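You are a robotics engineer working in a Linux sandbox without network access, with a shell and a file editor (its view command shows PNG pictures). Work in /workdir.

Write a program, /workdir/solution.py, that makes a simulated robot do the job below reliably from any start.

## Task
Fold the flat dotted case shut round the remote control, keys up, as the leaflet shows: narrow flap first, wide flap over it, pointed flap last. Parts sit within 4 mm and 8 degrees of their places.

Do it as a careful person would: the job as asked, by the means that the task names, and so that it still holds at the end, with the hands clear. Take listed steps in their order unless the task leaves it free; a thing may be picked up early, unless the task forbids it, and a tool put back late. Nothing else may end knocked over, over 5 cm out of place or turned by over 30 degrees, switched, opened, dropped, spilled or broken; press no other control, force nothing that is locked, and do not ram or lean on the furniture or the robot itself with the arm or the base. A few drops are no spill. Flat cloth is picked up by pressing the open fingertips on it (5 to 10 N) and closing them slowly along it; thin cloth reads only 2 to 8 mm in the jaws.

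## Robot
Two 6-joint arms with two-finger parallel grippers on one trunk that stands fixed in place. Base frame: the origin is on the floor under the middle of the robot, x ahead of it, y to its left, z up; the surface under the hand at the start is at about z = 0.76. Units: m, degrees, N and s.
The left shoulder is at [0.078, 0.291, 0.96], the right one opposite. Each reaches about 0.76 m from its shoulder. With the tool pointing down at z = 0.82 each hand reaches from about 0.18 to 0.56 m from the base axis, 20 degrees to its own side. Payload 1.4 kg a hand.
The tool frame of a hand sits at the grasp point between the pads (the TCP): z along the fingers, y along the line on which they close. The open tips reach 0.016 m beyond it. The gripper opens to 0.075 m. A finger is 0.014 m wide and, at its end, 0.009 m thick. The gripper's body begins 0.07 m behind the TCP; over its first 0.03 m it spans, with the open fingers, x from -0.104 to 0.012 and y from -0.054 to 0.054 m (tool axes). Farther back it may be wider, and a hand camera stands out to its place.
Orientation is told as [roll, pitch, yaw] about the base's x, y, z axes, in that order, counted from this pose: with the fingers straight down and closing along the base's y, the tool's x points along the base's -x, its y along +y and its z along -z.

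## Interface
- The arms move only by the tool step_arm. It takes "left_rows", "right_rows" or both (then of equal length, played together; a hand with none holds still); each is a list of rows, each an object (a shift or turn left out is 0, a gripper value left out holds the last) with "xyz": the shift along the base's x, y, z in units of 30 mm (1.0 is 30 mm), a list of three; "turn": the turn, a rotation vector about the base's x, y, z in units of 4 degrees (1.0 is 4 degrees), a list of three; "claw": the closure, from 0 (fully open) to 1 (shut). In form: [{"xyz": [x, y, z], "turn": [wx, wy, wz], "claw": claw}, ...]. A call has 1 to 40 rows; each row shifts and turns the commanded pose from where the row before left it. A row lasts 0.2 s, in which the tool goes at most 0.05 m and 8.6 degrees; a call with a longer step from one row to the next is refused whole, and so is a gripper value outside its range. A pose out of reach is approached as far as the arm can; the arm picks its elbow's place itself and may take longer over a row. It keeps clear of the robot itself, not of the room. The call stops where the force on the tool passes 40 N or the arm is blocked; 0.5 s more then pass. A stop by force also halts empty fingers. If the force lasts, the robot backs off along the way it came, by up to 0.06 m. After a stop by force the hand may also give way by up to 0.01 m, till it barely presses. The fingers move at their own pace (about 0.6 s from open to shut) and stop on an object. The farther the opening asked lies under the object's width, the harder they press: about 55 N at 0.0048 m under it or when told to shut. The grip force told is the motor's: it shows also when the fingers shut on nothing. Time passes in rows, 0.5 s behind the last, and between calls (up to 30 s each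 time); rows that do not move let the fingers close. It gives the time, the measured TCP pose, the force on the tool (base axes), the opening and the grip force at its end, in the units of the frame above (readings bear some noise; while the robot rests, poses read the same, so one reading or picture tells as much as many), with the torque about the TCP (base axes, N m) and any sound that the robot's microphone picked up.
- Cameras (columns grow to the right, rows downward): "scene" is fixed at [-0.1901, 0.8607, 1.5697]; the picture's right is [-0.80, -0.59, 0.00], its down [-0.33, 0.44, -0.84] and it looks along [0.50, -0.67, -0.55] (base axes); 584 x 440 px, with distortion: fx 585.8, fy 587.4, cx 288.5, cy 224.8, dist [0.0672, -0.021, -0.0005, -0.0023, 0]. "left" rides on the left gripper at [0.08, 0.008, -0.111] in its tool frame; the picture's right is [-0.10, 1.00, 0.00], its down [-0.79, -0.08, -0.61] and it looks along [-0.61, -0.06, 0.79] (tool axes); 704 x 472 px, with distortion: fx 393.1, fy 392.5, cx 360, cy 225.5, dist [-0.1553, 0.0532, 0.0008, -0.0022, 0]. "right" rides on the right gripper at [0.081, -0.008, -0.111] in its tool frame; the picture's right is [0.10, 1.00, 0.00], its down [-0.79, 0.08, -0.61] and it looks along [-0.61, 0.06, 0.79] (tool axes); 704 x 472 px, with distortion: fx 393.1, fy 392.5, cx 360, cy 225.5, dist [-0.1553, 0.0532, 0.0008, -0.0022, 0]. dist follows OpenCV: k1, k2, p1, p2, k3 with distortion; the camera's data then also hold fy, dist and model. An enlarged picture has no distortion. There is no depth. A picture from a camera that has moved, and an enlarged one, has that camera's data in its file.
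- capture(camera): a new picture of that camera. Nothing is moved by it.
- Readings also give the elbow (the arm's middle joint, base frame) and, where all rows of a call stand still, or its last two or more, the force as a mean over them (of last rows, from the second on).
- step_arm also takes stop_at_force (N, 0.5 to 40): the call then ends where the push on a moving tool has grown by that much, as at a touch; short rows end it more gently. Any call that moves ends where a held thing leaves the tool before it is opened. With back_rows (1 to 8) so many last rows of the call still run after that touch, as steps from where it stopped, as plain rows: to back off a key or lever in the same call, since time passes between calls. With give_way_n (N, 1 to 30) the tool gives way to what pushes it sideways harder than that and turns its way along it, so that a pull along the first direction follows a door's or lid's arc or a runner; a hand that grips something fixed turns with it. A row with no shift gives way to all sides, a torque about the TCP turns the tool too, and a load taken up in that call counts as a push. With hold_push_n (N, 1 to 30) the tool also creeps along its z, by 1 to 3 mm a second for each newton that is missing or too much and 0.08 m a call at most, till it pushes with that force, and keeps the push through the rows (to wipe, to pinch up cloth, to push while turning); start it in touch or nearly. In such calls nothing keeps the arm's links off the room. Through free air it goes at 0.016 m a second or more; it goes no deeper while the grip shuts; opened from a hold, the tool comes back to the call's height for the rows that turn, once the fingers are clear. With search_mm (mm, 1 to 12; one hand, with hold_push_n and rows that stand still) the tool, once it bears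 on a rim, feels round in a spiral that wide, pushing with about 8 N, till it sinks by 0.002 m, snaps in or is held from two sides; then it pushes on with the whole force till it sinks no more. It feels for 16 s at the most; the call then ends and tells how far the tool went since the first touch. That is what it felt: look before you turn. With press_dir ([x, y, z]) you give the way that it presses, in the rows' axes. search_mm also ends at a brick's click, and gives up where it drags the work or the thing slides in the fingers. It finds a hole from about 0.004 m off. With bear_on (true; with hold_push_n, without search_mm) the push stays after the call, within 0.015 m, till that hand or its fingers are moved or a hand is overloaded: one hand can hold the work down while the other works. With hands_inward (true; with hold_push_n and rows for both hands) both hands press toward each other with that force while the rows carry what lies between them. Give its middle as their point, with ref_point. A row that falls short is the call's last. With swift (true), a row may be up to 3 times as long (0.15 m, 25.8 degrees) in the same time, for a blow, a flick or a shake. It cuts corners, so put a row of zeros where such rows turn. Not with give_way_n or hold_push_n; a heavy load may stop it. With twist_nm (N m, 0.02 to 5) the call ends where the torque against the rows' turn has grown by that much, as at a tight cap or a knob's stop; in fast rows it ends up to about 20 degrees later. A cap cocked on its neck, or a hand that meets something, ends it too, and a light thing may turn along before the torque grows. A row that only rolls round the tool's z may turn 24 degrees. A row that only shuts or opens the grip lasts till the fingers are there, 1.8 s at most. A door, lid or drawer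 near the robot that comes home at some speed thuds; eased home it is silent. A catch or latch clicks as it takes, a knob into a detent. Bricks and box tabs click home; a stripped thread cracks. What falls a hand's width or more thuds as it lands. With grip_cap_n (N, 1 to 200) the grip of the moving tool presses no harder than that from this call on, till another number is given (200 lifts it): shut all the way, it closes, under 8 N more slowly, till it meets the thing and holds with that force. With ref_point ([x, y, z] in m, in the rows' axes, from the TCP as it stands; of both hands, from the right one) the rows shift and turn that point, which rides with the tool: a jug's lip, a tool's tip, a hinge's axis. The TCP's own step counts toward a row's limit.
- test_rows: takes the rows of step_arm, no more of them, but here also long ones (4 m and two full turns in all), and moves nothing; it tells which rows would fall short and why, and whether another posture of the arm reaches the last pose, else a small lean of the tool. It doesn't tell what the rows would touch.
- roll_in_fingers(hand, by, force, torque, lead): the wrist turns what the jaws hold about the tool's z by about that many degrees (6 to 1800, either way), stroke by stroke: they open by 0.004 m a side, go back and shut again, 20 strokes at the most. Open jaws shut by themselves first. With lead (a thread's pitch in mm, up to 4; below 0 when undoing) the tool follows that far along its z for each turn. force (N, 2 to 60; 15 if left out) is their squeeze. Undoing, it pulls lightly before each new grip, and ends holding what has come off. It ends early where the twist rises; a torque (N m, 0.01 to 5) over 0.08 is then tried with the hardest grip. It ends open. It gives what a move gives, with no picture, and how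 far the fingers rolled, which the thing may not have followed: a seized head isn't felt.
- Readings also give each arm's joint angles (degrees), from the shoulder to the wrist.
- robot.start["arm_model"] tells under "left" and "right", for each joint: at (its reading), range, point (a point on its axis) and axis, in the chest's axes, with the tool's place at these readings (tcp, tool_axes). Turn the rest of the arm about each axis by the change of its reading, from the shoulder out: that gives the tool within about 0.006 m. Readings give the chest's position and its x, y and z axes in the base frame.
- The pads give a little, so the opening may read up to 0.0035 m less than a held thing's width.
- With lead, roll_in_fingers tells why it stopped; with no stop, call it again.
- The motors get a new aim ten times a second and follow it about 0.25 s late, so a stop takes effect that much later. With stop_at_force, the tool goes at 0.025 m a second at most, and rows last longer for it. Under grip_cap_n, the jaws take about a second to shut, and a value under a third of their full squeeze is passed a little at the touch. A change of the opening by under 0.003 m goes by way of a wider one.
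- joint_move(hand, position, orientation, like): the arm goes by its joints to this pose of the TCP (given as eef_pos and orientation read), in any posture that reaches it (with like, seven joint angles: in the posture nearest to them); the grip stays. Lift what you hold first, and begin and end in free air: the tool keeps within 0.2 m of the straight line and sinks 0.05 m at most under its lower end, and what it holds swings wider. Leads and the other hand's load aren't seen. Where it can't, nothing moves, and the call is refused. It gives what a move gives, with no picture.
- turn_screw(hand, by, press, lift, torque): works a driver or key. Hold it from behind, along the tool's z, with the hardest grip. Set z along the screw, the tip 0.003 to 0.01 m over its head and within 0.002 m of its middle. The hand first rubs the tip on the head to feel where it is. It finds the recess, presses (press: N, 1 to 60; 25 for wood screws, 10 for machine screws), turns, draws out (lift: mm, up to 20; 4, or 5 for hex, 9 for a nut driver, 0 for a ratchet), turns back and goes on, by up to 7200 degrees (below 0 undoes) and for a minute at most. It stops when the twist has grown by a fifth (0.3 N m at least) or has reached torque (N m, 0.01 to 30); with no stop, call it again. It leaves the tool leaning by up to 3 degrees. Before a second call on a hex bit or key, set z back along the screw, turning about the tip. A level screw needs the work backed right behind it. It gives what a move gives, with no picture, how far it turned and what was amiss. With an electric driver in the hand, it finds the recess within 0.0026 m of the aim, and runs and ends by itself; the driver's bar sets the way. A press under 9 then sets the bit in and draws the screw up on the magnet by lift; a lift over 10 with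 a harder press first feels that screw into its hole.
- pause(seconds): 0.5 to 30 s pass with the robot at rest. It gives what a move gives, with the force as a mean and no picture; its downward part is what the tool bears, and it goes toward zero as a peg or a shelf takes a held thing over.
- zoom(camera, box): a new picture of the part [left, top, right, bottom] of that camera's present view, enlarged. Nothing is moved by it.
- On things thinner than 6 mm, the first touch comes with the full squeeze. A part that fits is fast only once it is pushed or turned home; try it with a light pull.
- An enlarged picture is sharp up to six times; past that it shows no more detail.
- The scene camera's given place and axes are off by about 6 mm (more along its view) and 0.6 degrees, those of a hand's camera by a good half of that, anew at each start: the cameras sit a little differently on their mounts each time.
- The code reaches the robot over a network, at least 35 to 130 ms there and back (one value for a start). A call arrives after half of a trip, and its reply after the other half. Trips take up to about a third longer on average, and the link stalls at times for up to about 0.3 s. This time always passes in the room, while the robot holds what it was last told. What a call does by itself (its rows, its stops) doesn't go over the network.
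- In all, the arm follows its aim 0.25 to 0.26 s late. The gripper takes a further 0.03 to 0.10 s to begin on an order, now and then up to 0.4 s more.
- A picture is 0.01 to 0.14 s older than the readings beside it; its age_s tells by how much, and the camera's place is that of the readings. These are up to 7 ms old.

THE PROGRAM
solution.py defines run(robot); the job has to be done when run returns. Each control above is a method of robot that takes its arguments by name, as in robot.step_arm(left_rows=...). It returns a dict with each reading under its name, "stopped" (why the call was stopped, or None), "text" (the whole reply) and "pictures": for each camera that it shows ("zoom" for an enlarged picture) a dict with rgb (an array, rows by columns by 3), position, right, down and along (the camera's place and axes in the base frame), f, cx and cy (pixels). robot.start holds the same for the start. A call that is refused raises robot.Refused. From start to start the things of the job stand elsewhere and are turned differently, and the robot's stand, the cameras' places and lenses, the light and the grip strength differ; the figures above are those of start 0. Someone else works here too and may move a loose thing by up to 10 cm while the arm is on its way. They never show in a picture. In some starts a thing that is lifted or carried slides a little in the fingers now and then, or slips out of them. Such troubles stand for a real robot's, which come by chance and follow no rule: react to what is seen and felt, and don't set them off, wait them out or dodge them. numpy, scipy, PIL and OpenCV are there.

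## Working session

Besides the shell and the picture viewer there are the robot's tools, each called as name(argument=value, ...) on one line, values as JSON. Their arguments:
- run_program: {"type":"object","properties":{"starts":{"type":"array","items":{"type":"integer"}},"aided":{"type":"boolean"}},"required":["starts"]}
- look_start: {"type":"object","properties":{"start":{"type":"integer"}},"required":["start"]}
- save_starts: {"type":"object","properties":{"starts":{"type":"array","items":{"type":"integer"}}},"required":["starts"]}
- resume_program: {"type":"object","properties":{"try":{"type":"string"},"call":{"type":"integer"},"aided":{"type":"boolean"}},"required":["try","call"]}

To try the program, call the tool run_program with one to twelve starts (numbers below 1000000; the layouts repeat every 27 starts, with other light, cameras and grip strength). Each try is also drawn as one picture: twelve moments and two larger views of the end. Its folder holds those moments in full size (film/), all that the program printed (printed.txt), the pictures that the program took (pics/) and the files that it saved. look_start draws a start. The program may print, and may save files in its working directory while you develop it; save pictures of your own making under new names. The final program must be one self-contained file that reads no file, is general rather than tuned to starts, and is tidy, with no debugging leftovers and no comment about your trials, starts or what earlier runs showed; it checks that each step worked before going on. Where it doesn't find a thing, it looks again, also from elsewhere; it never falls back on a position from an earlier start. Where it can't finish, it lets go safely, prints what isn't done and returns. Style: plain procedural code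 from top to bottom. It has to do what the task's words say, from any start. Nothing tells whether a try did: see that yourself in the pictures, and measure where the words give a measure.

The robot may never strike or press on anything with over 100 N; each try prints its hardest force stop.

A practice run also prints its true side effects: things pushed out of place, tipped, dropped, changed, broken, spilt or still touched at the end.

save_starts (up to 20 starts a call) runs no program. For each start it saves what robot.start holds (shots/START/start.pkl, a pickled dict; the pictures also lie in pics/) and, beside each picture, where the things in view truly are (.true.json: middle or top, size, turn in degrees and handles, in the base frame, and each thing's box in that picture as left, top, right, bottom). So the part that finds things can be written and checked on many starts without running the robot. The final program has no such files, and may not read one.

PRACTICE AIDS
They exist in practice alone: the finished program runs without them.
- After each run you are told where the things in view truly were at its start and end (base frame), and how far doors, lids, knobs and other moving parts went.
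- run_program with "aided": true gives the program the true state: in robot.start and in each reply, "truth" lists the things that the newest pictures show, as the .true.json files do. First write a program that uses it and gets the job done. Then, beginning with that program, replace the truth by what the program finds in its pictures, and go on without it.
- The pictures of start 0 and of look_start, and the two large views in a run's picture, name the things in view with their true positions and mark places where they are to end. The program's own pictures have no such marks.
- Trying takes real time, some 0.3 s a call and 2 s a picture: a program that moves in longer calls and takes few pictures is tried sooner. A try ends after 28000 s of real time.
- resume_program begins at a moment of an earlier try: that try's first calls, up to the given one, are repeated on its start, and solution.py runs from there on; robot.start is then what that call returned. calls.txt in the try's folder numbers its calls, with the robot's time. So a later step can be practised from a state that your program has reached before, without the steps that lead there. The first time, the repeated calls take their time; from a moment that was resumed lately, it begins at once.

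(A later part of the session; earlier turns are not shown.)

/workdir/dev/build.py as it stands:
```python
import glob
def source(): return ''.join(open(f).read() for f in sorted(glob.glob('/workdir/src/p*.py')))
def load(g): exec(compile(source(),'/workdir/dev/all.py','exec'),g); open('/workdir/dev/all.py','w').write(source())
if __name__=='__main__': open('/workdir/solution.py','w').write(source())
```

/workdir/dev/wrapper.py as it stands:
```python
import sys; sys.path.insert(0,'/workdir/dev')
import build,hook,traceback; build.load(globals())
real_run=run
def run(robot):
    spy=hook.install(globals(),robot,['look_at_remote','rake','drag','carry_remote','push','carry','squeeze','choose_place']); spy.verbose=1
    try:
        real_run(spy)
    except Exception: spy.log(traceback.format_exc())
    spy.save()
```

run_program(starts=[1080,1082,1084,1086,1088,1090])

```text
start 1080: the program ran to its end; ended at 826 s after 365 calls; force stops 0; side effects: none; picture: runs/044_start1080/film.png
truly, at the start (base frame, m): red dotted remote case middle [0.418, 0.068, 0.762], turned 90.0 degrees; remote control middle [0.658, -0.079, 0.769], turned 167.0 degrees; remote case wide flap middle [0.34, 0.067, 0.78], turned to 13.9 degrees (shut 90.0, open 0.0); remote case wide side middle [0.378, 0.068, 0.765], turned to 12.7 degrees (shut 90.0, open 0.0); remote case pointed flap middle [0.417, 0.213, 0.78], turned to 14.0 degrees (shut 90.0, open 0.0); remote case head end middle [0.417, 0.176, 0.765], turned to 13.5 degrees (shut 90.0, open 0.0); remote case short end middle [0.419, -0.039, 0.765], turned to 14.0 degrees (shut 90.0, open 0.0); remote case narrow side middle [0.457, 0.068, 0.764], turned to 13.1 degrees (shut 90.0, open 0.0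); remote case narrow flap middle [0.488, 0.069, 0.777], turned to 13.9 degrees (shut 90.0, open 0.0); leaflet middle [0.605, 0.258, 0.893], turned -88.0 degrees; yellow striped lining middle [0.429, -0.427, 0.78]; pressing board middle [0.424, -0.423, 0.768], turned -89.0 degrees
truly, at the end (base frame, m): yellow striped lining middle [0.429, -0.427, 0.78]; pressing board middle [0.424, -0.423, 0.768], turned -89.0 degrees; remote case pointed flap middle [0.402, 0.112, 0.793], turned to 89.4 degrees (shut 90.0, open 0.0)
truly, parts that move: remote case wide flap turns from 90 (shut) to 0 (open) degrees: 13.9 at the start, 12.2 to 89.6 on the way, 89.5 at the end; remote case wide side turns from 90 (shut) to 0 (open) degrees: 12.7 at the start, -0.1 to 92.4 on the way, 90.9 at the end; remote case pointed flap turns from 90 (shut) to 0 (open) degrees: 14 at the start, 12.7 to 89.5 on the way, 89.4 at the end; remote case head end turns from 90 (shut) to 0 (open) degrees: 13.5 at the start, 10 to 91.2 on the way, 91.2 at the end; remote case short end turns from 90 (shut) to 0 (open) degrees: 14 at the start, 12.8 to 91.2 on the way, 90.6 at the end; remote case narrow side turns from 90 (shut) to 0 (open) degrees: 13.1 at the start, -0.1 to 90.6 on the way, 90.6 at the end; remote case narrow flap turns from 90 (shut) to 0 (open) degrees: 13.9 at the start, 13.5 to 93.3 on the way, 93.2 at the end; needle bar slides from -1 (shut) to 28 (open) mm: 0 at the start, 0 to 0 on the way, 0 at the end
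The case is shut. As last seen, the folds are off by up to 2 degrees and the remote by 1.1 mm.

start 1082: the program ran to its end; ended at 852 s after 376 calls; force stops 0; side effects: none; picture: runs/044_start1082/film.png
truly, at the start (base frame, m): red dotted remote case middle [0.528, 0.166, 0.762], turned -113.0 degrees; remote control middle [0.479, -0.201, 0.769], turned 150.0 degrees; remote case pointed flap middle [0.471, 0.033, 0.78], turned to 14.0 degrees (shut 90.0, open 0.0); remote case head end middle [0.485, 0.067, 0.765], turned to 13.6 degrees (shut 90.0, open 0.0); yellow striped lining middle [0.096, -0.299, 0.78]; pressing board middle [0.096, -0.293, 0.768], turned -135.0 degrees; red dotted remote cover middle [0.361, -0.43, 0.831]; presser foot middle [0.334, -0.461, 0.896], slid to 0.0022 (shut 0.0, open 0.011); remote case narrow flap middle [0.464, 0.194, 0.777], turned to 13.8 degrees (shut 90.0, open 0.0); remote case narrow side middle [0.492, 0.181, 0.764], turned to 13.0 degrees (shut 90.0, open 0.0); remote case short end middle [0.569, 0.265, 0.765], turned to 14.0 degrees (shut 90.0, open 0.0); remote case wide side middle [0.565, 0.151, 0.765], turned to 13.3 degrees (shut 90.0, open 0.0); remote case wide flap middle [0.599, 0.136, 0.781], turned to 14.6 degrees (shut 90.0, open 0.0)
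truly, at the end (base frame, m): red dotted remote case middle [0.428, 0.14, 0.762], turned -139.0 degrees; foot pressure screw middle [0.336, -0.462, 1.018], turned to 120.0 degrees (shut 0.0, open 240.0); needle bar middle [0.323, -0.45, 0.955], slid to 0.0 (shut -0.001, open 0.028); presser foot middle [0.334, -0.461, 0.896], slid to 0.0022 (shut 0.0, open 0.011); thread tension nut middle [0.376, -0.46, 0.912], turned to 120.0 degrees (shut 0.0, open 240.0); red thread spool middle [0.171, -0.609, 1.033], turned -135.0 degrees; sewing machine middle [0.223, -0.573, 0.913], turned to -0.0 degrees (shut 0.0, open 48.0); red dotted remote cover middle [0.361, -0.43, 0.831]; bobbin winder middle [0.117, -0.635, 1.026], slid to -0.0 (shut 0.0, open 0.006); stitch length lever middle [0.126, -0.58, 0.908], slid to 0.027 (shut 0.0, open 0.041); winder spindle shaft middle [0.121, -0.657, 1.036], turned to -0.0 degrees (shut 0.0, open 360.0); yellow striped lining middle [0.096, -0.299, 0.78]; pressing board middle [0.096, -0.293, 0.768], turned -135.0 degrees; hand wheel middle [0.104, -0.674, 0.978], turned to 0.0 degrees (shut 0.0, open 360.0); sewing machine base middle [0.233, -0.552, 0.792], turned -135.0 degrees; remote case narrow side middle [0.41, 0.161, 0.773], turned to 89.3 degrees (shut 90.0, open 0.0)
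truly, parts that move: remote case pointed flap turns from 90 (shut) to 0 (open) degrees: 14 at the start, 12.5 to 89.5 on the way, 89.5 at the end; remote case head end turns from 90 (shut) to 0 (open) degrees: 13.6 at the start, 2.9 to 91.2 on the way, 91.1 at the end; presser foot slides from 0 (shut) to 11 (open) mm: 2.2 at the start, 2.2 to 2.2 on the way, 2.2 at the end; remote case narrow flap turns from 90 (shut) to 0 (open) degrees: 13.8 at the start, 13.5 to 98.6 on the way, 94.5 at the end; remote case narrow side turns from 90 (shut) to 0 (open) degrees: 13 at the start, 0 to 89.3 on the way, 89.3 at the end; remote case short end turns from 90 (shut) to 0 (open) degrees: 14 at the start, 13.6 to 91.2 on the way, 90.5 at the end; remote case wide side turns from 90 (shut) to 0 (open) degrees: 13.3 at the start, -3 to 90.7 on the way, 90.6 at the end; remote case wide flap turns from 90 (shut) to 0 (open) degrees: 14.6 at the start, 11.4 to 90.9 on the way, 89.8 at the end
The case is shut. As last seen, the folds are off by up to 4 degrees and the remote by 0.5 mm.

start 1084: the program ran to its end; ended at 688 s after 316 calls; force stops 0; side effects: none; picture: runs/044_start1084/film.png
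truly, at the start (base frame, m): red dotted remote case middle [0.312, 0.081, 0.762], turned -116.0 degrees; remote control middle [0.551, -0.135, 0.769], turned 65.0 degrees; yellow striped lining middle [0.381, -0.48, 0.78]; pressing board middle [0.376, -0.476, 0.768], turned -90.0 degrees; remote case narrow flap middle [0.249, 0.112, 0.778], turned to 14.0 degrees (shut 90.0, open 0.0); remote case narrow side middle [0.277, 0.098, 0.765], turned to 13.8 degrees (shut 90.0, open 0.0); remote case wide side middle [0.348, 0.064, 0.765], turned to 13.7 degrees (shut 90.0, open 0.0); remote case wide flap middle [0.382, 0.047, 0.781], turned to 14.0 degrees (shut 90.0, open 0.0); remote case head end middle [0.264, -0.016, 0.765], turned to 13.9 degrees (shut 90.0, open 0.0); remote case pointed flap middle [0.248, -0.049, 0.781], turned to 14.0 degrees (shut 90.0, open 0.0); remote case short end middle [0.358, 0.177, 0.765], turned to 14.0 degrees (shut 90.0, open 0.0); needle bar middle [0.647, -0.44, 0.955], slid to 0.0 (shut -0.001, open 0.028); stitch length lever middle [0.599, -0.671, 0.908], slid to 0.027 (shut 0.0, open 0.041); foot pressure screw middle [0.664, -0.439, 1.018], turned to 120.0 degrees (shut 0.0, open 240.0); presser foot middle [0.662, -0.44, 0.896], slid to 0.0022 (shut 0.0, open 0.011); red dotted remote cover middle [0.659, -0.399, 0.831]
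truly, at the end (base frame, m): red dotted remote case middle [0.363, 0.092, 0.762], turned -47.0 degrees; remote case short end middle [0.301, 0.16, 0.776], turned to 90.6 degrees (shut 90.0, open 0.0); yellow striped lining middle [0.381, -0.48, 0.78]; pressing board middle [0.376, -0.476, 0.768], turned -90.0 degrees; remote case wide flap middle [0.362, 0.091, 0.789], turned to 88.2 degrees (shut 90.0, open 0.0); remote case narrow flap middle [0.359, 0.088, 0.784], turned to 94.7 degrees (shut 90.0, open 0.0)
truly, parts that move: remote case narrow flap turns from 90 (shut) to 0 (open) degrees: 14 at the start, 13.6 to 94.7 on the way, 94.7 at the end; remote case narrow side turns from 90 (shut) to 0 (open) degrees: 13.8 at the start, -0.1 to 89.1 on the way, 89.1 at the end; remote case wide side turns from 90 (shut) to 0 (open) degrees: 13.7 at the start, 0 to 96.2 on the way, 92.3 at the end; remote case wide flap turns from 90 (shut) to 0 (open) degrees: 14 at the start, 6.7 to 88.2 on the way, 88.2 at the end; remote case head end turns from 90 (shut) to 0 (open) degrees: 13.9 at the start, 2.6 to 91.2 on the way, 91 at the end; remote case pointed flap turns from 90 (shut) to 0 (open) degrees: 14 at the start, 12.5 to 89.6 on the way, 89.5 at the end; remote case short end turns from 90 (shut) to 0 (open) degrees: 14 at the start, 12.4 to 91.2 on the way, 90.6 at the end; needle bar slides from -1 (shut) to 28 (open) mm: 0 at the start, 0 to 0 on the way, 0 at the end
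The case is shut. As last seen, the folds are off by up to 5 degrees and the remote by 1.9 mm.

start 1086: the program ran to its end; ended at 656 s after 300 calls; force stops 0; side effects: none; picture: runs/044_start1086/film.png
truly, at the start (base frame, m): red dotted remote case middle [0.451, -0.029, 0.762], turned 40.0 degrees; remote control middle [0.453, -0.256, 0.769], turned -179.0 degrees; remote case wide flap middle [0.4, 0.03, 0.78], turned to 13.9 degrees (shut 90.0, open 0.0); remote case short end middle [0.37, -0.099, 0.765], turned to 14.0 degrees (shut 90.0, open 0.0); remote case wide side middle [0.425, 0.001, 0.765], turned to 12.7 degrees (shut 90.0, open 0.0); remote case narrow flap middle [0.496, -0.082, 0.777], turned to 13.9 degrees (shut 90.0, open 0.0); remote case narrow side middle [0.476, -0.059, 0.764], turned to 13.1 degrees (shut 90.0, open 0.0); remote case head end middle [0.533, 0.041, 0.765], turned to 13.5 degrees (shut 90.0, open 0.0); yellow striped lining middle [0.096, -0.441, 0.78]; pressing board middle [0.096, -0.435, 0.768], turned -135.0 degrees; remote case pointed flap middle [0.561, 0.065, 0.78], turned to 14.0 degrees (shut 90.0, open 0.0); red dotted remote cover middle [0.361, -0.571, 0.831]; presser foot middle [0.334, -0.602, 0.896], slid to 0.0022 (shut 0.0, open 0.011); leaflet middle [0.696, -0.066, 0.893], turned -133.0 degrees
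truly, at the end (base frame, m): foot pressure screw middle [0.336, -0.603, 1.018], turned to 120.0 degrees (shut 0.0, open 240.0); needle bar middle [0.323, -0.592, 0.955], slid to 0.0 (shut -0.001, open 0.028); take-up lever middle [0.345, -0.607, 0.987], slid to 0.0 (shut -0.001, open 0.04); presser foot middle [0.334, -0.602, 0.896], slid to 0.0022 (shut 0.0, open 0.011); thread tension nut middle [0.376, -0.601, 0.912], turned to 120.0 degrees (shut 0.0, open 240.0); presser foot lever middle [0.363, -0.635, 0.924], turned to -0.0 degrees (shut 0.0, open 70.0); yellow striped lining middle [0.096, -0.441, 0.78]; red dotted remote cover middle [0.361, -0.571, 0.831]; pressing board middle [0.096, -0.435, 0.768], turned -135.0 degrees; sewing machine middle [0.223, -0.714, 0.913], turned to -0.0 degrees (shut 0.0, open 48.0); remote case short end middle [0.332, -0.094, 0.776], turned to 90.6 degrees (shut 90.0, open 0.0)
truly, parts that move: remote case wide flap turns from 90 (shut) to 0 (open) degrees: 13.9 at the start, 12.4 to 93.8 on the way, 90 at the end; remote case short end turns from 90 (shut) to 0 (open) degrees: 14 at the start, 13 to 91.2 on the way, 90.6 at the end; remote case wide side turns from 90 (shut) to 0 (open) degrees: 12.7 at the start, 0 to 90.6 on the way, 90.5 at the end; remote case narrow flap turns from 90 (shut) to 0 (open) degrees: 13.9 at the start, 13.4 to 93.5 on the way, 93.5 at the end; remote case narrow side turns from 90 (shut) to 0 (open) degrees: 13.1 at the start, -0.1 to 90.3 on the way, 90.3 at the end; remote case head end turns from 90 (shut) to 0 (open) degrees: 13.5 at the start, 6.6 to 91.2 on the way, 91.1 at the end; remote case pointed flap turns from 90 (shut) to 0 (open) degrees: 14 at the start, 12.6 to 89.5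 on the way, 89.5 at the end; presser foot slides from 0 (shut) to 11 (open) mm: 2.2 at the start, 2.2 to 2.2 on the way, 2.2 at the end
The case is shut. As last seen, the folds are off by up to 3 degrees and the remote by 0.4 mm.

start 1088: the program ran to its end; ended at 1279 s after 589 calls; force stops 0; side effects: none; picture: runs/044_start1088/film.png
truly, at the start (base frame, m): red dotted remote case middle [0.533, 0.126, 0.762], turned -171.0 degrees; remote control middle [0.547, -0.155, 0.769], turned 61.0 degrees; yellow striped lining middle [0.202, -0.264, 0.78]; pressing board middle [0.202, -0.258, 0.768], turned -135.0 degrees; remote case pointed flap middle [0.389, 0.104, 0.78], turned to 14.0 degrees (shut 90.0, open 0.0); remote case head end middle [0.426, 0.11, 0.765], turned to 13.5 degrees (shut 90.0, open 0.0); needle bar middle [0.429, -0.415, 0.955], slid to 0.0 (shut -0.001, open 0.028); remote case wide flap middle [0.544, 0.049, 0.78], turned to 13.9 degrees (shut 90.0, open 0.0); foot pressure screw middle [0.441, -0.426, 1.018], turned to 120.0 degrees (shut 0.0, open 240.0); presser foot middle [0.44, -0.425, 0.896], slid to 0.0022 (shut 0.0, open 0.011); red dotted remote cover middle [0.467, -0.395, 0.831]; remote case wide side middle [0.539, 0.086, 0.765], turned to 12.7 degrees (shut 90.0, open 0.0); thread tension nut middle [0.482, -0.424, 0.912], turned to 120.0 degrees (shut 0.0, open 240.0); remote case narrow side middle [0.527, 0.164, 0.764], turned to 13.1 degrees (shut 90.0, open 0.0); remote case narrow flap middle [0.522, 0.195, 0.777], turned to 13.9 degrees (shut 90.0, open 0.0); sewing machine middle [0.329, -0.538, 0.913], turned to -0.0 degrees (shut 0.0, open 48.0)
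truly, at the end (base frame, m): red dotted remote case middle [0.398, -0.012, 0.762], turned 54.0 degrees; remote control middle [0.397, -0.013, 0.772], turned 143.0 degrees; remote case wide flap middle [0.4, -0.013, 0.789], turned to 87.8 degrees (shut 90.0, open 0.0); remote case narrow flap middle [0.403, -0.015, 0.784], turned to 95.3 degrees (shut 90.0, open 0.0); remote case wide side middle [0.377, 0.004, 0.775], turned to 92.6 degrees (shut 90.0, open 0.0); remote case short end middle [0.335, -0.098, 0.765], turned to 13.7 degrees (shut 90.0, open 0.0); remote case narrow side middle [0.42, -0.028, 0.773], turned to 88.5 degrees (shut 90.0, open 0.0); remote case head end middle [0.462, 0.076, 0.765], turned to 11.5 degrees (shut 90.0, open 0.0); remote case pointed flap middle [0.484, 0.106, 0.778], turned to 12.9 degrees (shut 90.0, open 0.0); yellow striped lining middle [0.202, -0.264, 0.78]; pressing board middle [0.202, -0.258, 0.768], turned -135.0 degrees; red dotted remote cover middle [0.467, -0.395, 0.831]; needle bar middle [0.429, -0.415, 0.955], slid to 0.0 (shut -0.001, open 0.028); presser foot middle [0.44, -0.425, 0.896], slid to 0.0022 (shut 0.0, open 0.011); thread tension nut middle [0.482, -0.424, 0.912], turned to 120.0 degrees (shut 0.0, open 240.0); foot pressure screw middle [0.441, -0.426, 1.018], turned to 120.0 degrees (shut 0.0, open 240.0)
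truly, parts that move: remote case pointed flap turns from 90 (shut) to 0 (open) degrees: 14 at the start, 12.9 to 14 on the way, 12.9 at the end; remote case head end turns from 90 (shut) to 0 (open) degrees: 13.5 at the start, 11.5 to 14.1 on the way, 11.5 at the end; needle bar slides from -1 (shut) to 28 (open) mm: 0 at the start, 0 to 0 on the way, 0 at the end; remote case wide flap turns from 90 (shut) to 0 (open) degrees: 13.9 at the start, 10.3 to 87.8 on the way, 87.8 at the end; foot pressure screw turns from 0 (shut) to 240 (open) degrees: 120 at the start, 120 to 120 on the way, 120 at the end; presser foot slides from 0 (shut) to 11 (open) mm: 2.2 at the start, 2.2 to 2.2 on the way, 2.2 at the end; remote case wide side turns from 90 (shut) to 0 (open) degrees: 12.7 at the start, -0.1 to 98.4 on the way, 92.6 at the end; thread tension nut turns from 0 (shut) to 240 (open) degrees: 120 at the start, 120 to 120 on the way, 120 at the end
Setback: the short end does not stand
Setback: the short end does not stand
Setback: the short end does not stand
Not done: stand ends, shut pointed flap, check shut, clear hands

start 1090: the program ran to its end; ended at 776 s after 372 calls; force stops 0; side effects: none; picture: runs/044_start1090/film.png
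truly, at the start (base frame, m): red dotted remote case middle [0.554, 0.15, 0.762], turned -127.0 degrees; remote control middle [0.516, -0.173, 0.769], turned -150.0 degrees; needle bar middle [0.394, -0.45, 0.955], slid to 0.0 (shut -0.001, open 0.028); presser foot middle [0.404, -0.461, 0.896], slid to 0.0022 (shut 0.0, open 0.011); thread tension nut middle [0.447, -0.46, 0.912], turned to 120.0 degrees (shut 0.0, open 240.0); presser foot lever middle [0.434, -0.494, 0.924], turned to -0.0 degrees (shut 0.0, open 70.0); sewing machine middle [0.294, -0.573, 0.913], turned to -0.0 degrees (shut 0.0, open 48.0); red dotted remote cover middle [0.432, -0.43, 0.831]; stitch length lever middle [0.196, -0.58, 0.908], slid to 0.027 (shut 0.0, open 0.041); sewing machine base middle [0.304, -0.552, 0.792], turned -135.0 degrees; bed latch middle [0.159, -0.553, 0.83], turned to 0.0 degrees (shut 0.0, open 90.0); yellow striped lining middle [0.167, -0.299, 0.78]; pressing board middle [0.166, -0.293, 0.768], turned -135.0 degrees; accessory box lid middle [0.155, -0.69, 0.827], turned to -0.0 degrees (shut 0.0, open 125.0); remote case narrow flap middle [0.499, 0.191, 0.778], turned to 14.0 degrees (shut 90.0, open 0.0)
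truly, at the end (base frame, m): foot pressure screw middle [0.406, -0.462, 1.018], turned to 120.0 degrees (shut 0.0, open 240.0); needle bar middle [0.394, -0.45, 0.955], slid to 0.0 (shut -0.001, open 0.028); presser foot middle [0.404, -0.461, 0.896], slid to 0.0022 (shut 0.0, open 0.011); presser foot lever middle [0.434, -0.494, 0.924], turned to -0.0 degrees (shut 0.0, open 70.0); sewing machine middle [0.294, -0.573, 0.913], turned to -0.0 degrees (shut 0.0, open 48.0); thread tension nut middle [0.447, -0.46, 0.912], turned to 120.0 degrees (shut 0.0, open 240.0); stitch length lever middle [0.196, -0.58, 0.908], slid to 0.027 (shut 0.0, open 0.041); yellow striped lining middle [0.167, -0.299, 0.78]; red dotted remote cover middle [0.432, -0.43, 0.831]; hand wheel middle [0.174, -0.674, 0.978], turned to 0.0 degrees (shut 0.0, open 360.0); pressing board middle [0.166, -0.293, 0.768], turned -135.0 degrees; bed latch middle [0.159, -0.553, 0.83], turned to 0.0 degrees (shut 0.0, open 90.0); clutch knob middle [0.164, -0.684, 0.978], turned to 0.0 degrees (shut 0.0, open 70.0); sewing machine base middle [0.304, -0.552, 0.792], turned -135.0 degrees; remote case narrow side middle [0.415, 0.156, 0.773], turned to 90.1 degrees (shut 90.0, open 0.0); remote case pointed flap middle [0.376, 0.095, 0.793], turned to 89.5 degrees (shut 90.0, open 0.0)
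truly, parts that move: needle bar slides from -1 (shut) to 28 (open) mm: 0 at the start, 0 to 0 on the way, 0 at the end; presser foot slides from 0 (shut) to 11 (open) mm: 2.2 at the start, 2.2 to 2.2 on the way, 2.2 at the end; thread tension nut turns from 0 (shut) to 240 (open) degrees: 120 at the start, 120 to 120 on the way, 120 at the end; presser foot lever turns from 0 (shut) to 70 (open) degrees: -0 at the start, -0 to -0 on the way, -0 at the end; sewing machine turns from 0 (shut) to 48 (open) degrees: -0 at the start, -0 to -0 on the way, -0 at the end; stitch length lever slides from 0 (shut) to 41 (open) mm: 27 at the start, 27 to 27 on the way, 27 at the end; bed latch turns from 0 (shut) to 90 (open) degrees: 0 at the start, 0 to 0 on the way, 0 at the end; accessory box lid turns from 0 (shut) to 125 (open) degrees: -0 at the start, -0 to -0 on the way, -0 at the end
The case is shut. As last seen, the folds are off by up to 3 degrees and the remote by 1.9 mm.
```

```bash
cd /workdir; ls runs/044_start1088 runs/044_start1088/pics | head -150 | tr '\n' ' '; sed -n '225,300p' runs/044_start1088/calls.txt | cut -c1-150; cat dev/mont.py
```

```text
runs/044_start1088: calls.txt film film.png pics printed.txt solution.py  runs/044_start1088/pics: 000_left.json 000_left.png 000_right.json 000_right.png 000_scene.json 000_scene.png 001_scene.json 001_scene.png 007_scene.json 007_scene.png 009_left.json 009_left.png 012_left.json 012_left.png 015_left.json 015_left.png 017_left.json 017_left.png 024_right.json 024_right.png 027_right.json 027_right.png 030_right.json 030_right.png 033_right.json 033_right.png 035_right.json 035_right.png 038_right.json 038_right.png 041_right.json 041_right.png 050_left.json 050_left.png 053_left.json 053_left.png 066_left.json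 066_left.png 073_right.json 073_right.png 076_right.json 076_right.png 078_right.json 078_right.png 080_right.json 080_right.png 083_right.json 083_right.png 085_right.json 085_right.png 094_right.json 094_right.png 104_right.json 104_right.png 106_right.json 106_right.png 122_right.json 122_right.png 124_right.json 124_right.png 127_right.json 127_right.png 139_right.json 139_right.png 141_right.json 141_right.png 156_right.json 156_right.png 158_right.json 158_right.png 168_right.json 168_right.png 170_right.json 170_right.png 181_right.json 181_right.png 184_right.json 184_right.png 201_right.json 201_right.png 203_right.json 203_right.png 214_right.json 214_right.png 217_right.json 217_right.png 219_right.json 219_right.png 234_right.json 234_right.png 239_right.json 239_right.png 253_right.json 253_right.png 256_right.json 256_right.png 268_right.json 268_right.png 270_right.json 270_right.png 286_right.json 286_right.png 288_right.json 288_right.png 304_right.json 304_right.png 306_right.json 306_right.png 322_right.json 322_right.png 324_right.json 324_right.png 340_right.json 340_right.png 342_right.json 342_right.png 358_right.json 358_right.png 360_right.json 360_right.png 376_right.json 376_right.png 378_right.json 378_right.png 394_right.json 394_right.png 396_right.json 396_right.png 398_right.json 398_right.png 414_right.json 414_right.png 416_right.json 416_right.png 432_right.json 432_right.png 434_right.json 434_right.png 449_right.json 449_right.png 451_right.json 225 539.7 s step_arm
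226 542.1 s step_arm
227 543.8 s step_arm
228 543.9 s capture
229 552.3 s step_arm
230 552.4 s capture
231 557.8 s step_arm
232 558.8 s step_arm
233 559.8 s step_arm
234 560.8 s step_arm
235 561.8 s step_arm
236 562.8 s step_arm
237 563.7 s step_arm
238 567.6 s step_arm
239 568.6 s step_arm
240 569.5 s step_arm
241 570.5 s step_arm
242 571.5 s step_arm
243 573.3 s step_arm
244 575.3 s step_arm
245 575.4 s capture
246 581.4 s step_arm
247 581.5 s capture
248 592.5 s step_arm
249 593.4 s step_arm
250 594.4 s step_arm
251 595.4 s step_arm
252 596.4 s step_arm
253 597.4 s step_arm
254 598.4 s step_arm
255 602.0 s step_arm
256 602.9 s step_arm
257 603.9 s step_arm
258 604.9 s step_arm
259 605.9 s step_arm
260 607.9 s step_arm
261 609.9 s step_arm
262 610.0 s capture
263 616.0 s step_arm
264 616.0 s capture
265 627.0 s step_arm
266 628.0 s step_arm
267 628.9 s step_arm
268 629.9 s step_arm
269 630.9 s step_arm
270 631.9 s step_arm
271 632.9 s step_arm
272 635.5 s step_arm
273 636.4 s step_arm
274 637.4 s step_arm
275 638.4 s step_arm
276 639.4 s step_arm
277 641.4 s step_arm
278 643.7 s step_arm
279 643.8 s capture
280 649.3 s step_arm
281 649.4 s capture
282 662.6 s step_arm
283 663.6 s step_arm
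284 664.6 s step_arm
285 665.6 s step_arm
286 666.6 s step_arm
287 667.5 s step_arm
288 668.5 s step_arm
289 672.1 s step_arm
290 673.1 s step_arm
291 674.1 s step_arm
292 675.1 s step_arm
293 676.1 s step_arm
294 677.9 s step_arm
295 680.0 s step_arm
296 680.0 s capture
297 687.0 s step_arm
298 687.0 s capture
299 698.9 s step_arm
300 699.9 s step_arm
import sys,cv2,numpy as np
def mont(imgs,cols,w,labels=None):
    out=[]
    h=None
    for i,im in enumerate(imgs):
        if isinstance(im,str): im=cv2.imread(im)
        if h is None: h=int(im.shape[0]*w/im.shape[1])
        s=min(w/im.shape[1],h/im.shape[0])
        im2=cv2.resize(im,None,fx=s,fy=s,interpolation=cv2.INTER_AREA if s<1 else cv2.INTER_CUBIC)
        c=np.zeros((h,w,3),np.uint8); c[:min(h,im2.shape[0]),:min(w,im2.shape[1])]=im2[:h,:w]
        if labels: cv2.putText(c,str(labels[i]),(4,16),0,0.55,(0,0,0),3);cv2.putText(c,str(labels[i]),(4,16),0,0.55,(0,255,255),1)
        out.append(c)
    while len(out)%cols: out.append(np.zeros_like(out[0]))
    return np.vstack([np.hstack(out[i:i+cols]) for i in range(0,len(out),cols)])
if __name__=='__main__':
    import os
    cv2.imwrite(sys.argv[1],mont(sys.argv[4:],int(sys.argv[2]),int(sys.argv[3]),[os.path.basename(f)[:-4] for f in sys.argv[4:]]))
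```

View /workdir/runs/044_start1088/film.png

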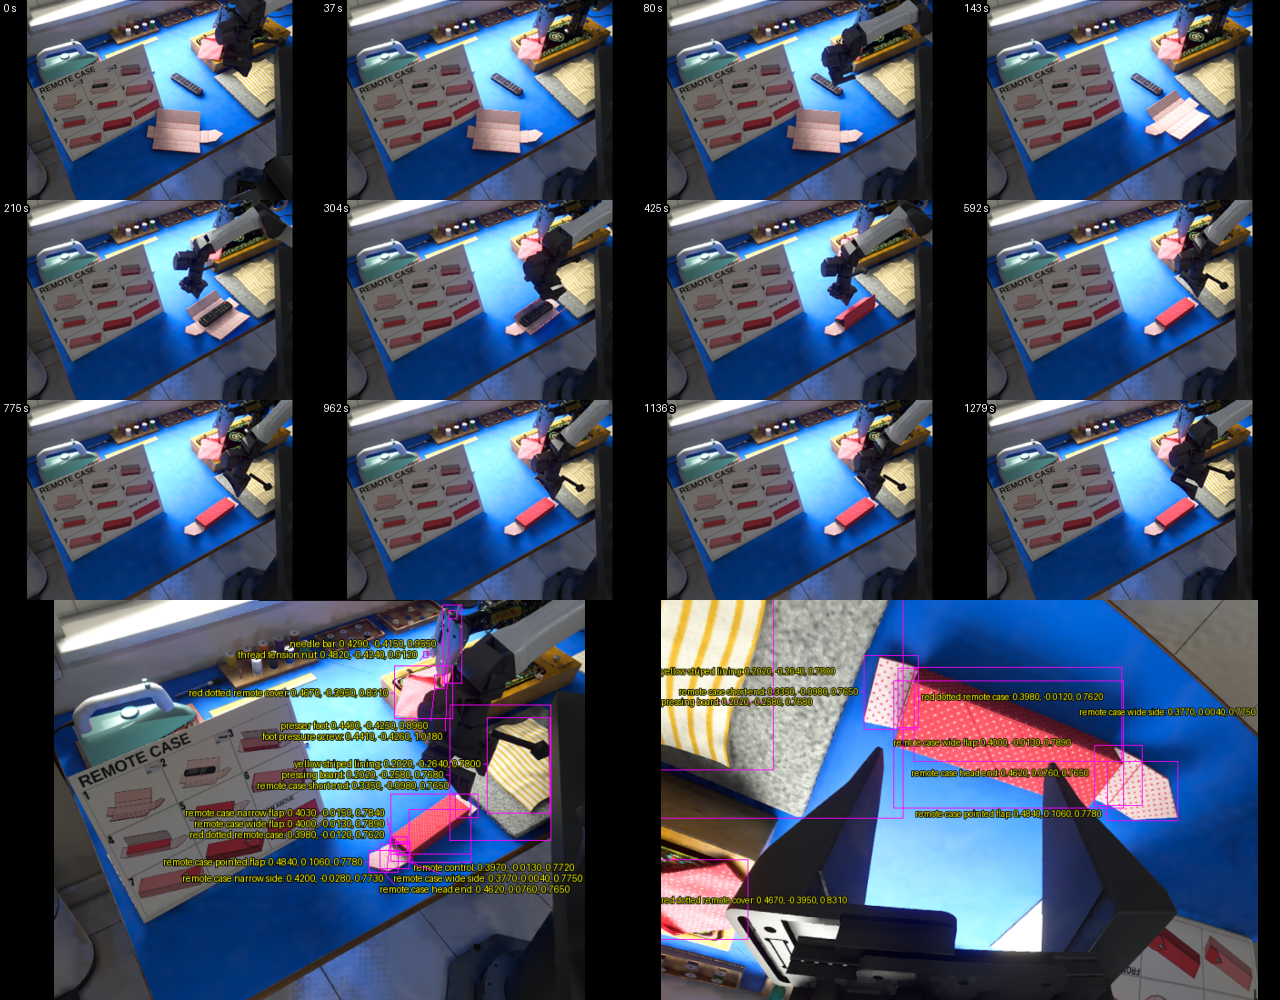

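```bash
cd /workdir; P=runs/044_start1088/pics; python3 dev/mont.py /tmp/m.png 2 640 $P/239_right.png $P/256_right.png $P/270_right.png $P/286_right.png; sed -n '617,659p' solution.py; cp dev/wrapper.py solution.py
```

```text
# ---------------------------------------------------------------- the free part of the table

CELL = 0.01
MAP = np.array([[(0.1 + i * CELL, -0.6 + j * CELL, TABLE_Z) for j in range(120)] for i in range(80)])
SEWING_SIDE = (MAP[..., 1] < -0.24) & (MAP[..., 0] - MAP[..., 1] > 0.6)


def on_map(image, points):
    return sample(image, (points - MAP[0, 0])[:, 1::-1] / CELL)


def map_of(parts):
    """The cells under these solids."""
    owner = cast(UP * 9, MAP.reshape(-1, 3) - UP * 9, frames(st.x), parts)[2]
    return (owner >= 0).reshape(MAP.shape[:2]).astype(np.uint8)


def note_free_table(pic):
    """Mark the cells that show bare or bear the work. On the right, the sewing machine may stand on any other cell."""
    blue = shown_at(pic, pic.blue, MAP.reshape(-1, 3)).reshape(MAP.shape[:2]) > 0.7
    st.bare |= blue
    st.free = np.maximum(st.free, blue | (cv2.dilate(map_of(set(st.present) - {LEAFLET_BODY}), np.ones((5, 5))) > 0))
    st.taken = depth_in(SEWING_SIDE & (cv2.morphologyEx(free_cells(), cv2.MORPH_OPEN, np.ones((4, 4))) == 0))


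def free_cells():
    return cv2.morphologyEx(st.free, cv2.MORPH_CLOSE, np.ones((5, 5)))


def table_top():
    """The cells within the outline of the largest patch of bare table."""
    count, labels, sizes, _ = cv2.connectedComponentsWithStats(cv2.erode(st.bare.astype(np.uint8), np.ones((3, 3))))
    table = np.zeros(st.bare.shape, np.uint8)
    if count > 1:
        patch = labels == 1 + sizes[1:, cv2.CC_STAT_AREA].argmax()
        cv2.fillConvexPoly(table, cv2.convexHull(cv2.findNonZero(patch.astype(np.uint8))), 1)
    return table


def depth_in(cells):
    """For each cell how far inside the given ones it is, below zero outside them."""
    inside, outside = (cv2.distanceTransform(mask.astype(np.uint8), cv2.DIST_L2, 5) for mask in (cells > 0, cells == 0))
    return (np.where(cells > 0, inside - 0.5, 0.5 - outside) * CELL).astype(np.float32)
```

View /tmp/m.png

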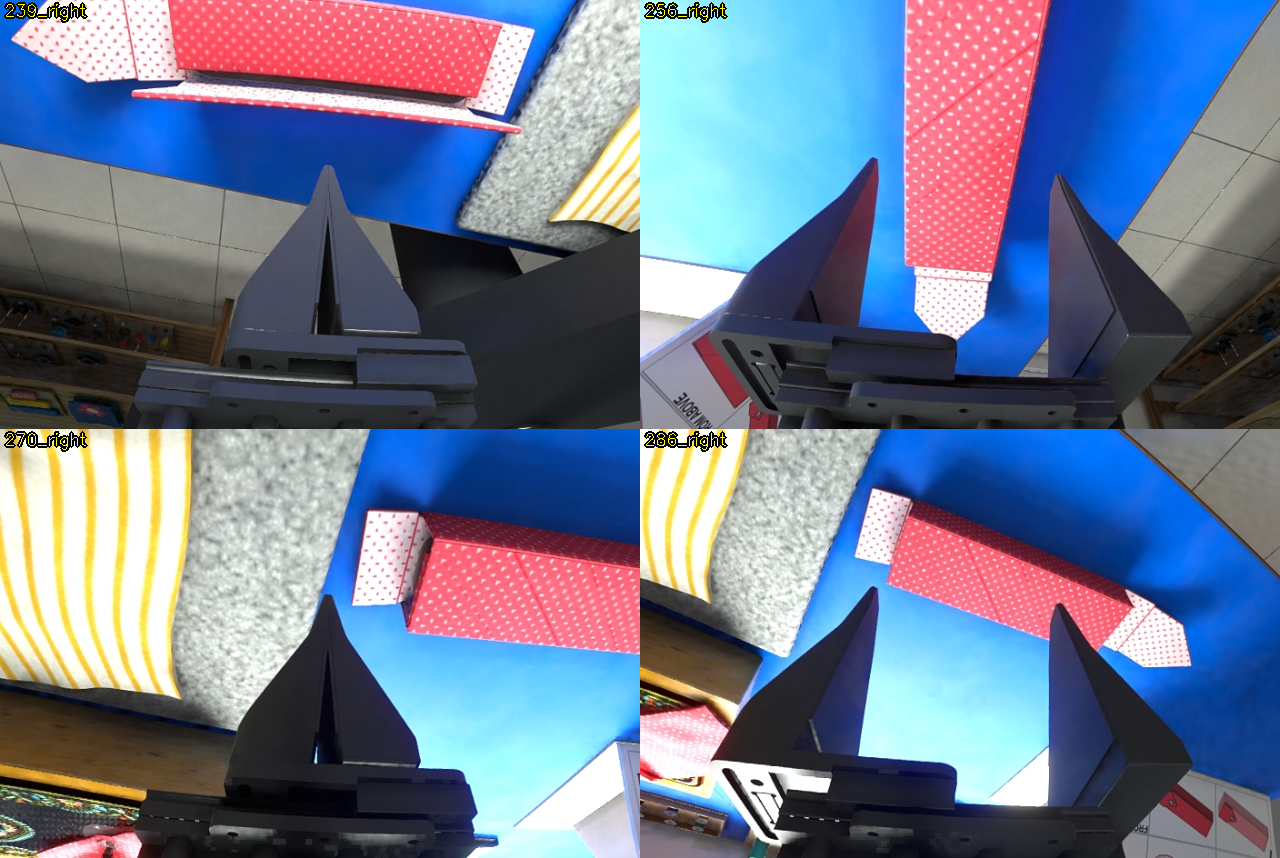

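run_program(starts=[1088], aided=true)

```text
start 1088: the program ran to its end; ended at 1427 s after 610 calls; force stops 0; side effects: none; picture: runs/045_start1088/film.png
truly, at the start (base frame, m): red dotted remote case middle [0.533, 0.126, 0.762], turned -171.0 degrees; remote control middle [0.547, -0.155, 0.769], turned 61.0 degrees; yellow striped lining middle [0.202, -0.264, 0.78]; pressing board middle [0.202, -0.258, 0.768], turned -135.0 degrees; remote case pointed flap middle [0.389, 0.104, 0.78], turned to 14.0 degrees (shut 90.0, open 0.0); remote case head end middle [0.426, 0.11, 0.765], turned to 13.5 degrees (shut 90.0, open 0.0); needle bar middle [0.429, -0.415, 0.955], slid to 0.0 (shut -0.001, open 0.028); remote case wide flap middle [0.544, 0.049, 0.78], turned to 13.9 degrees (shut 90.0, open 0.0); foot pressure screw middle [0.441, -0.426, 1.018], turned to 120.0 degrees (shut 0.0, open 240.0); presser foot middle [0.44, -0.425, 0.896], slid to 0.0022 (shut 0.0, open 0.011); red dotted remote cover middle [0.467, -0.395, 0.831]; remote case wide side middle [0.539, 0.086, 0.765], turned to 12.7 degrees (shut 90.0, open 0.0); thread tension nut middle [0.482, -0.424, 0.912], turned to 120.0 degrees (shut 0.0, open 240.0); remote case narrow side middle [0.527, 0.164, 0.764], turned to 13.1 degrees (shut 90.0, open 0.0); remote case narrow flap middle [0.522, 0.195, 0.777], turned to 13.9 degrees (shut 90.0, open 0.0); sewing machine middle [0.329, -0.538, 0.913], turned to -0.0 degrees (shut 0.0, open 48.0)
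truly, at the end (base frame, m): red dotted remote case middle [0.395, -0.013, 0.762], turned 41.0 degrees; remote control middle [0.393, -0.013, 0.772], turned 131.0 degrees; remote case wide flap middle [0.395, -0.014, 0.789], turned to 89.4 degrees (shut 90.0, open 0.0); remote case narrow flap middle [0.394, -0.013, 0.783], turned to 77.7 degrees (shut 90.0, open 0.0); remote case wide side middle [0.377, 0.007, 0.775], turned to 89.9 degrees (shut 90.0, open 0.0); remote case short end middle [0.314, -0.084, 0.765], turned to 13.6 degrees (shut 90.0, open 0.0); remote case narrow side middle [0.41, -0.031, 0.773], turned to 105.0 degrees (shut 90.0, open 0.0); remote case head end middle [0.476, 0.058, 0.765], turned to 10.2 degrees (shut 90.0, open 0.0); remote case pointed flap middle [0.504, 0.084, 0.777], turned to 12.7 degrees (shut 90.0, open 0.0); yellow striped lining middle [0.202, -0.264, 0.78]; pressing board middle [0.202, -0.258, 0.768], turned -135.0 degrees; red dotted remote cover middle [0.467, -0.395, 0.831]; needle bar middle [0.429, -0.415, 0.955], slid to 0.0 (shut -0.001, open 0.028); presser foot middle [0.44, -0.425, 0.896], slid to 0.0022 (shut 0.0, open 0.011); thread tension nut middle [0.482, -0.424, 0.912], turned to 120.0 degrees (shut 0.0, open 240.0); foot pressure screw middle [0.441, -0.426, 1.018], turned to 120.0 degrees (shut 0.0, open 240.0)
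truly, parts that move: remote case pointed flap turns from 90 (shut) to 0 (open) degrees: 14 at the start, 12.7 to 14 on the way, 12.7 at the end; remote case head end turns from 90 (shut) to 0 (open) degrees: 13.5 at the start, 10.2 to 13.5 on the way, 10.2 at the end; needle bar slides from -1 (shut) to 28 (open) mm: 0 at the start, 0 to 0 on the way, 0 at the end; remote case wide flap turns from 90 (shut) to 0 (open) degrees: 13.9 at the start, 11.7 to 89.4 on the way, 89.4 at the end; foot pressure screw turns from 0 (shut) to 240 (open) degrees: 120 at the start, 120 to 120 on the way, 120 at the end; presser foot slides from 0 (shut) to 11 (open) mm: 2.2 at the start, 2.2 to 2.2 on the way, 2.2 at the end; remote case wide side turns from 90 (shut) to 0 (open) degrees: 12.7 at the start, -0.2 to 95.9 on the way, 89.9 at the end; thread tension nut turns from 0 (shut) to 240 (open) degrees: 120 at the start, 120 to 120 on the way, 120 at the end
Setback: the short end does not stand
Setback: the short end does not stand
Setback: the short end does not stand
Not done: stand ends, shut pointed flap, check shut, clear hands
```

```bash
cd /workdir; dev/S 045; L=runs/045_start1088/log.txt; grep -n "> " $L | cut -c1-100 | head -24; awk '/> push short end/{c++} c==1' $L | cut -c1-150 | head -42
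```

```text
045_start1088 #593 2006s ?r ?r choos drag ?r CR:15,-216,1,-72 CR:-1,-1,4,-1 pNF:0/70 cNF:50/56 pWF:-0/74 cWF:74/13 pWS:82/15 pNS:75/57 pNS:88/57 pNF:88/96 pWF:96/84 sq:105/78/90/89 pSE:14 pSE:14 pSE:14 pSE:14 pSE:14 pSE:14 [PRINT Setback: the short end does not stand] pSE:14 pSE:14 pSE:14 pSE:14 pSE:14 pSE:14 pSE:14 [PRINT Setback: the short end does not stand] pSE:14 pSE:14 pSE:14 pSE:14 pSE:14 pSE:14 pSE:14 [PRINT Setback: the short end does not stand] [PRINT Not done: stand ends, shut pointed flap, check shut, clear hands] pSE:14
   END T 105 78 90 89 14 10 13 c 395,-13,762,41,t0 r -2,1,4,0,t0 | E 92 90 90 89 22 12 10 c 383,-22,42 r -0.4,-1.4,3.0,-0.1
26:#27 t113 > look_at_remote
40:#37 t154 > choose_place
41:#37 t157 > drag [ 0.3826 -0.0132 41.6335]
60:#50 t208 > look_at_remote
68:#56 t228 > carry_remote
72:#58 t242 > look_at_remote
106:#77 t300 > look_at_remote
110:#79 t309 > carry_remote
135:#93 t346 > look_at_remote
139:#95 t353 > push narrow flap 74 0.012
163:#108 t392 > carry narrow flap 55
185:#121 t451 > push wide flap 74 0.012
215:#139 t511 > carry wide flap 80.0
234:#153 t576 > push wide side 85.5 0.005
261:#169 t627 > push narrow side 85.5 0.005
300:#191 t691 > push narrow side 86.0 0.005
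326:#205 t746 > push narrow flap 174.31800335958636 0.012
356:#221 t800 > push wide flap 169.60184329349795 0.012
382:#235 t842 > squeeze
404:#249 t886 > push short end 60 0.005
436:#266 t946 > push short end 60 0.005
468:#283 t1005 > push short end 60 0.005
500:#300 t1058 > push short end 60 0.005
532:#317 t1117 > push short end 60 0.005
#249 t886 > push short end 60 0.005
  #250 r 14 T 105 78 90 89 14 10 13 c 395,-13,762,41,t0 r -2,1,4,0,t0 F [0. 0. 0.] w 0.0
#251 case r True 0.83 n62 mis 0.03 f4 E 90 93 91 88 14 10 12 c 383,-22,41 r -0.4,-1.4,3.0,-0.1 | T 105 78 90 89 14 10 13 c 395,-13,762,41,t0 r -2,1,4,
   plan fold the short end: right ease 1.00 cost 0.00 q [ 32.  18. 134.  23.  89.  81.]
  #252 r 10 T 105 78 90 89 14 10 13 c 395,-13,762,41,t0 r -2,1,4,0,t0 F [-2. -4. 14.] w 0.0
     ~miss [-1.7917  1.1609  9.7883]
  #253 r 2 T 105 78 90 89 14 10 13 c 395,-13,762,41,t0 r -2,1,4,0,t0 F [-0. -5. 16.] w 0.0
     ~ [-7.8166  1.1085 14.9209] 2.5
  #254 r 2 T 105 78 90 89 14 10 13 c 395,-13,762,41,t0 r -2,1,4,0,t0 F [-1. -6. 18.] w 0.0
     ~ [-8.1889  1.0406 15.3623] 6.0
  #255 r 2 T 105 78 90 89 14 10 13 c 395,-13,762,41,t0 r -2,1,4,0,t0 F [-4. -7. 20.] w 0.0
     ~ [-8.1279  1.2124 15.8495] 10.2
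  #256 r 2 T 105 78 90 89 14 10 13 c 395,-13,762,41,t0 r -2,1,4,0,t0 F [-4. -8. 21.] w 0.0
     ~ [-8.6795  1.2424 16.9541] 14.9
  #257 r 3 T 105 78 90 89 14 10 13 c 395,-13,762,41,t0 r -2,1,4,0,t0 F [-4. -8. 23.] w 0.0
     ~ [-8.313   1.1454 14.5267] 7.2
  #258 r 2 T 105 78 90 89 14 10 13 c 395,-13,762,41,t0 r -2,1,4,0,t0 F [-4. -8. 20.] w 0.0
     ~ [-16.7485   1.0116  16.2462] 12.0
  #259 r 16 T 105 78 90 89 14 10 13 c 395,-13,762,41,t0 r -2,1,4,0,t0 F [-0. -0. -0.] w 0.0
     ~miss [3.1105 0.3734 7.3862]
  #260 r 2 T 105 78 90 89 14 10 13 c 395,-13,762,41,t0 r -2,1,4,0,t0 F [ 1. -0. -0.] w 0.0
     ~ [4.8746 0.3032 4.0428] 2.3
  #261 r 2 T 105 78 90 89 14 10 13 c 395,-13,762,41,t0 r -2,1,4,0,t0 F [ 0. -0. -0.] w 0.0
     ~ [-0.5706  0.755   0.029 ] 2.1
  #262 r 2 T 105 78 90 89 14 10 13 c 395,-13,762,41,t0 r -2,1,4,0,t0 F [ 0. -0.  1.] w 0.0
     ~ [-0.6291  0.3742  0.038 ] 2.2
  #263 r 2 T 105 78 90 89 14 10 13 c 395,-13,762,41,t0 r -2,1,4,0,t0 F [-0.  0. -1.] w 0.0
     ~ [ 4.1717  0.0372 -0.0494] 0.3
  #264 r 6 T 105 78 90 89 14 10 13 c 395,-13,762,41,t0 r -2,1,4,0,t0 F [-1.  0. -1.] w 0.0
     ~miss [-0.0704 -0.7286  1.3964]
  #265 r 8 T 105 78 90 89 14 10 13 c 395,-13,762,41,t0 r -2,1,4,0,t0 F [-0. -1. -0.] w 74.9
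#266 case r True 0.91 n78 mis 0.03 f7 E 90 93 91 89 22 11 12 c 382,-22,41 r -0.4,-1.4,3.0,-0.1 | T 105 78 90 89 14 10 13 c 395,-13,762,41,t0 r -2,1,4,
```

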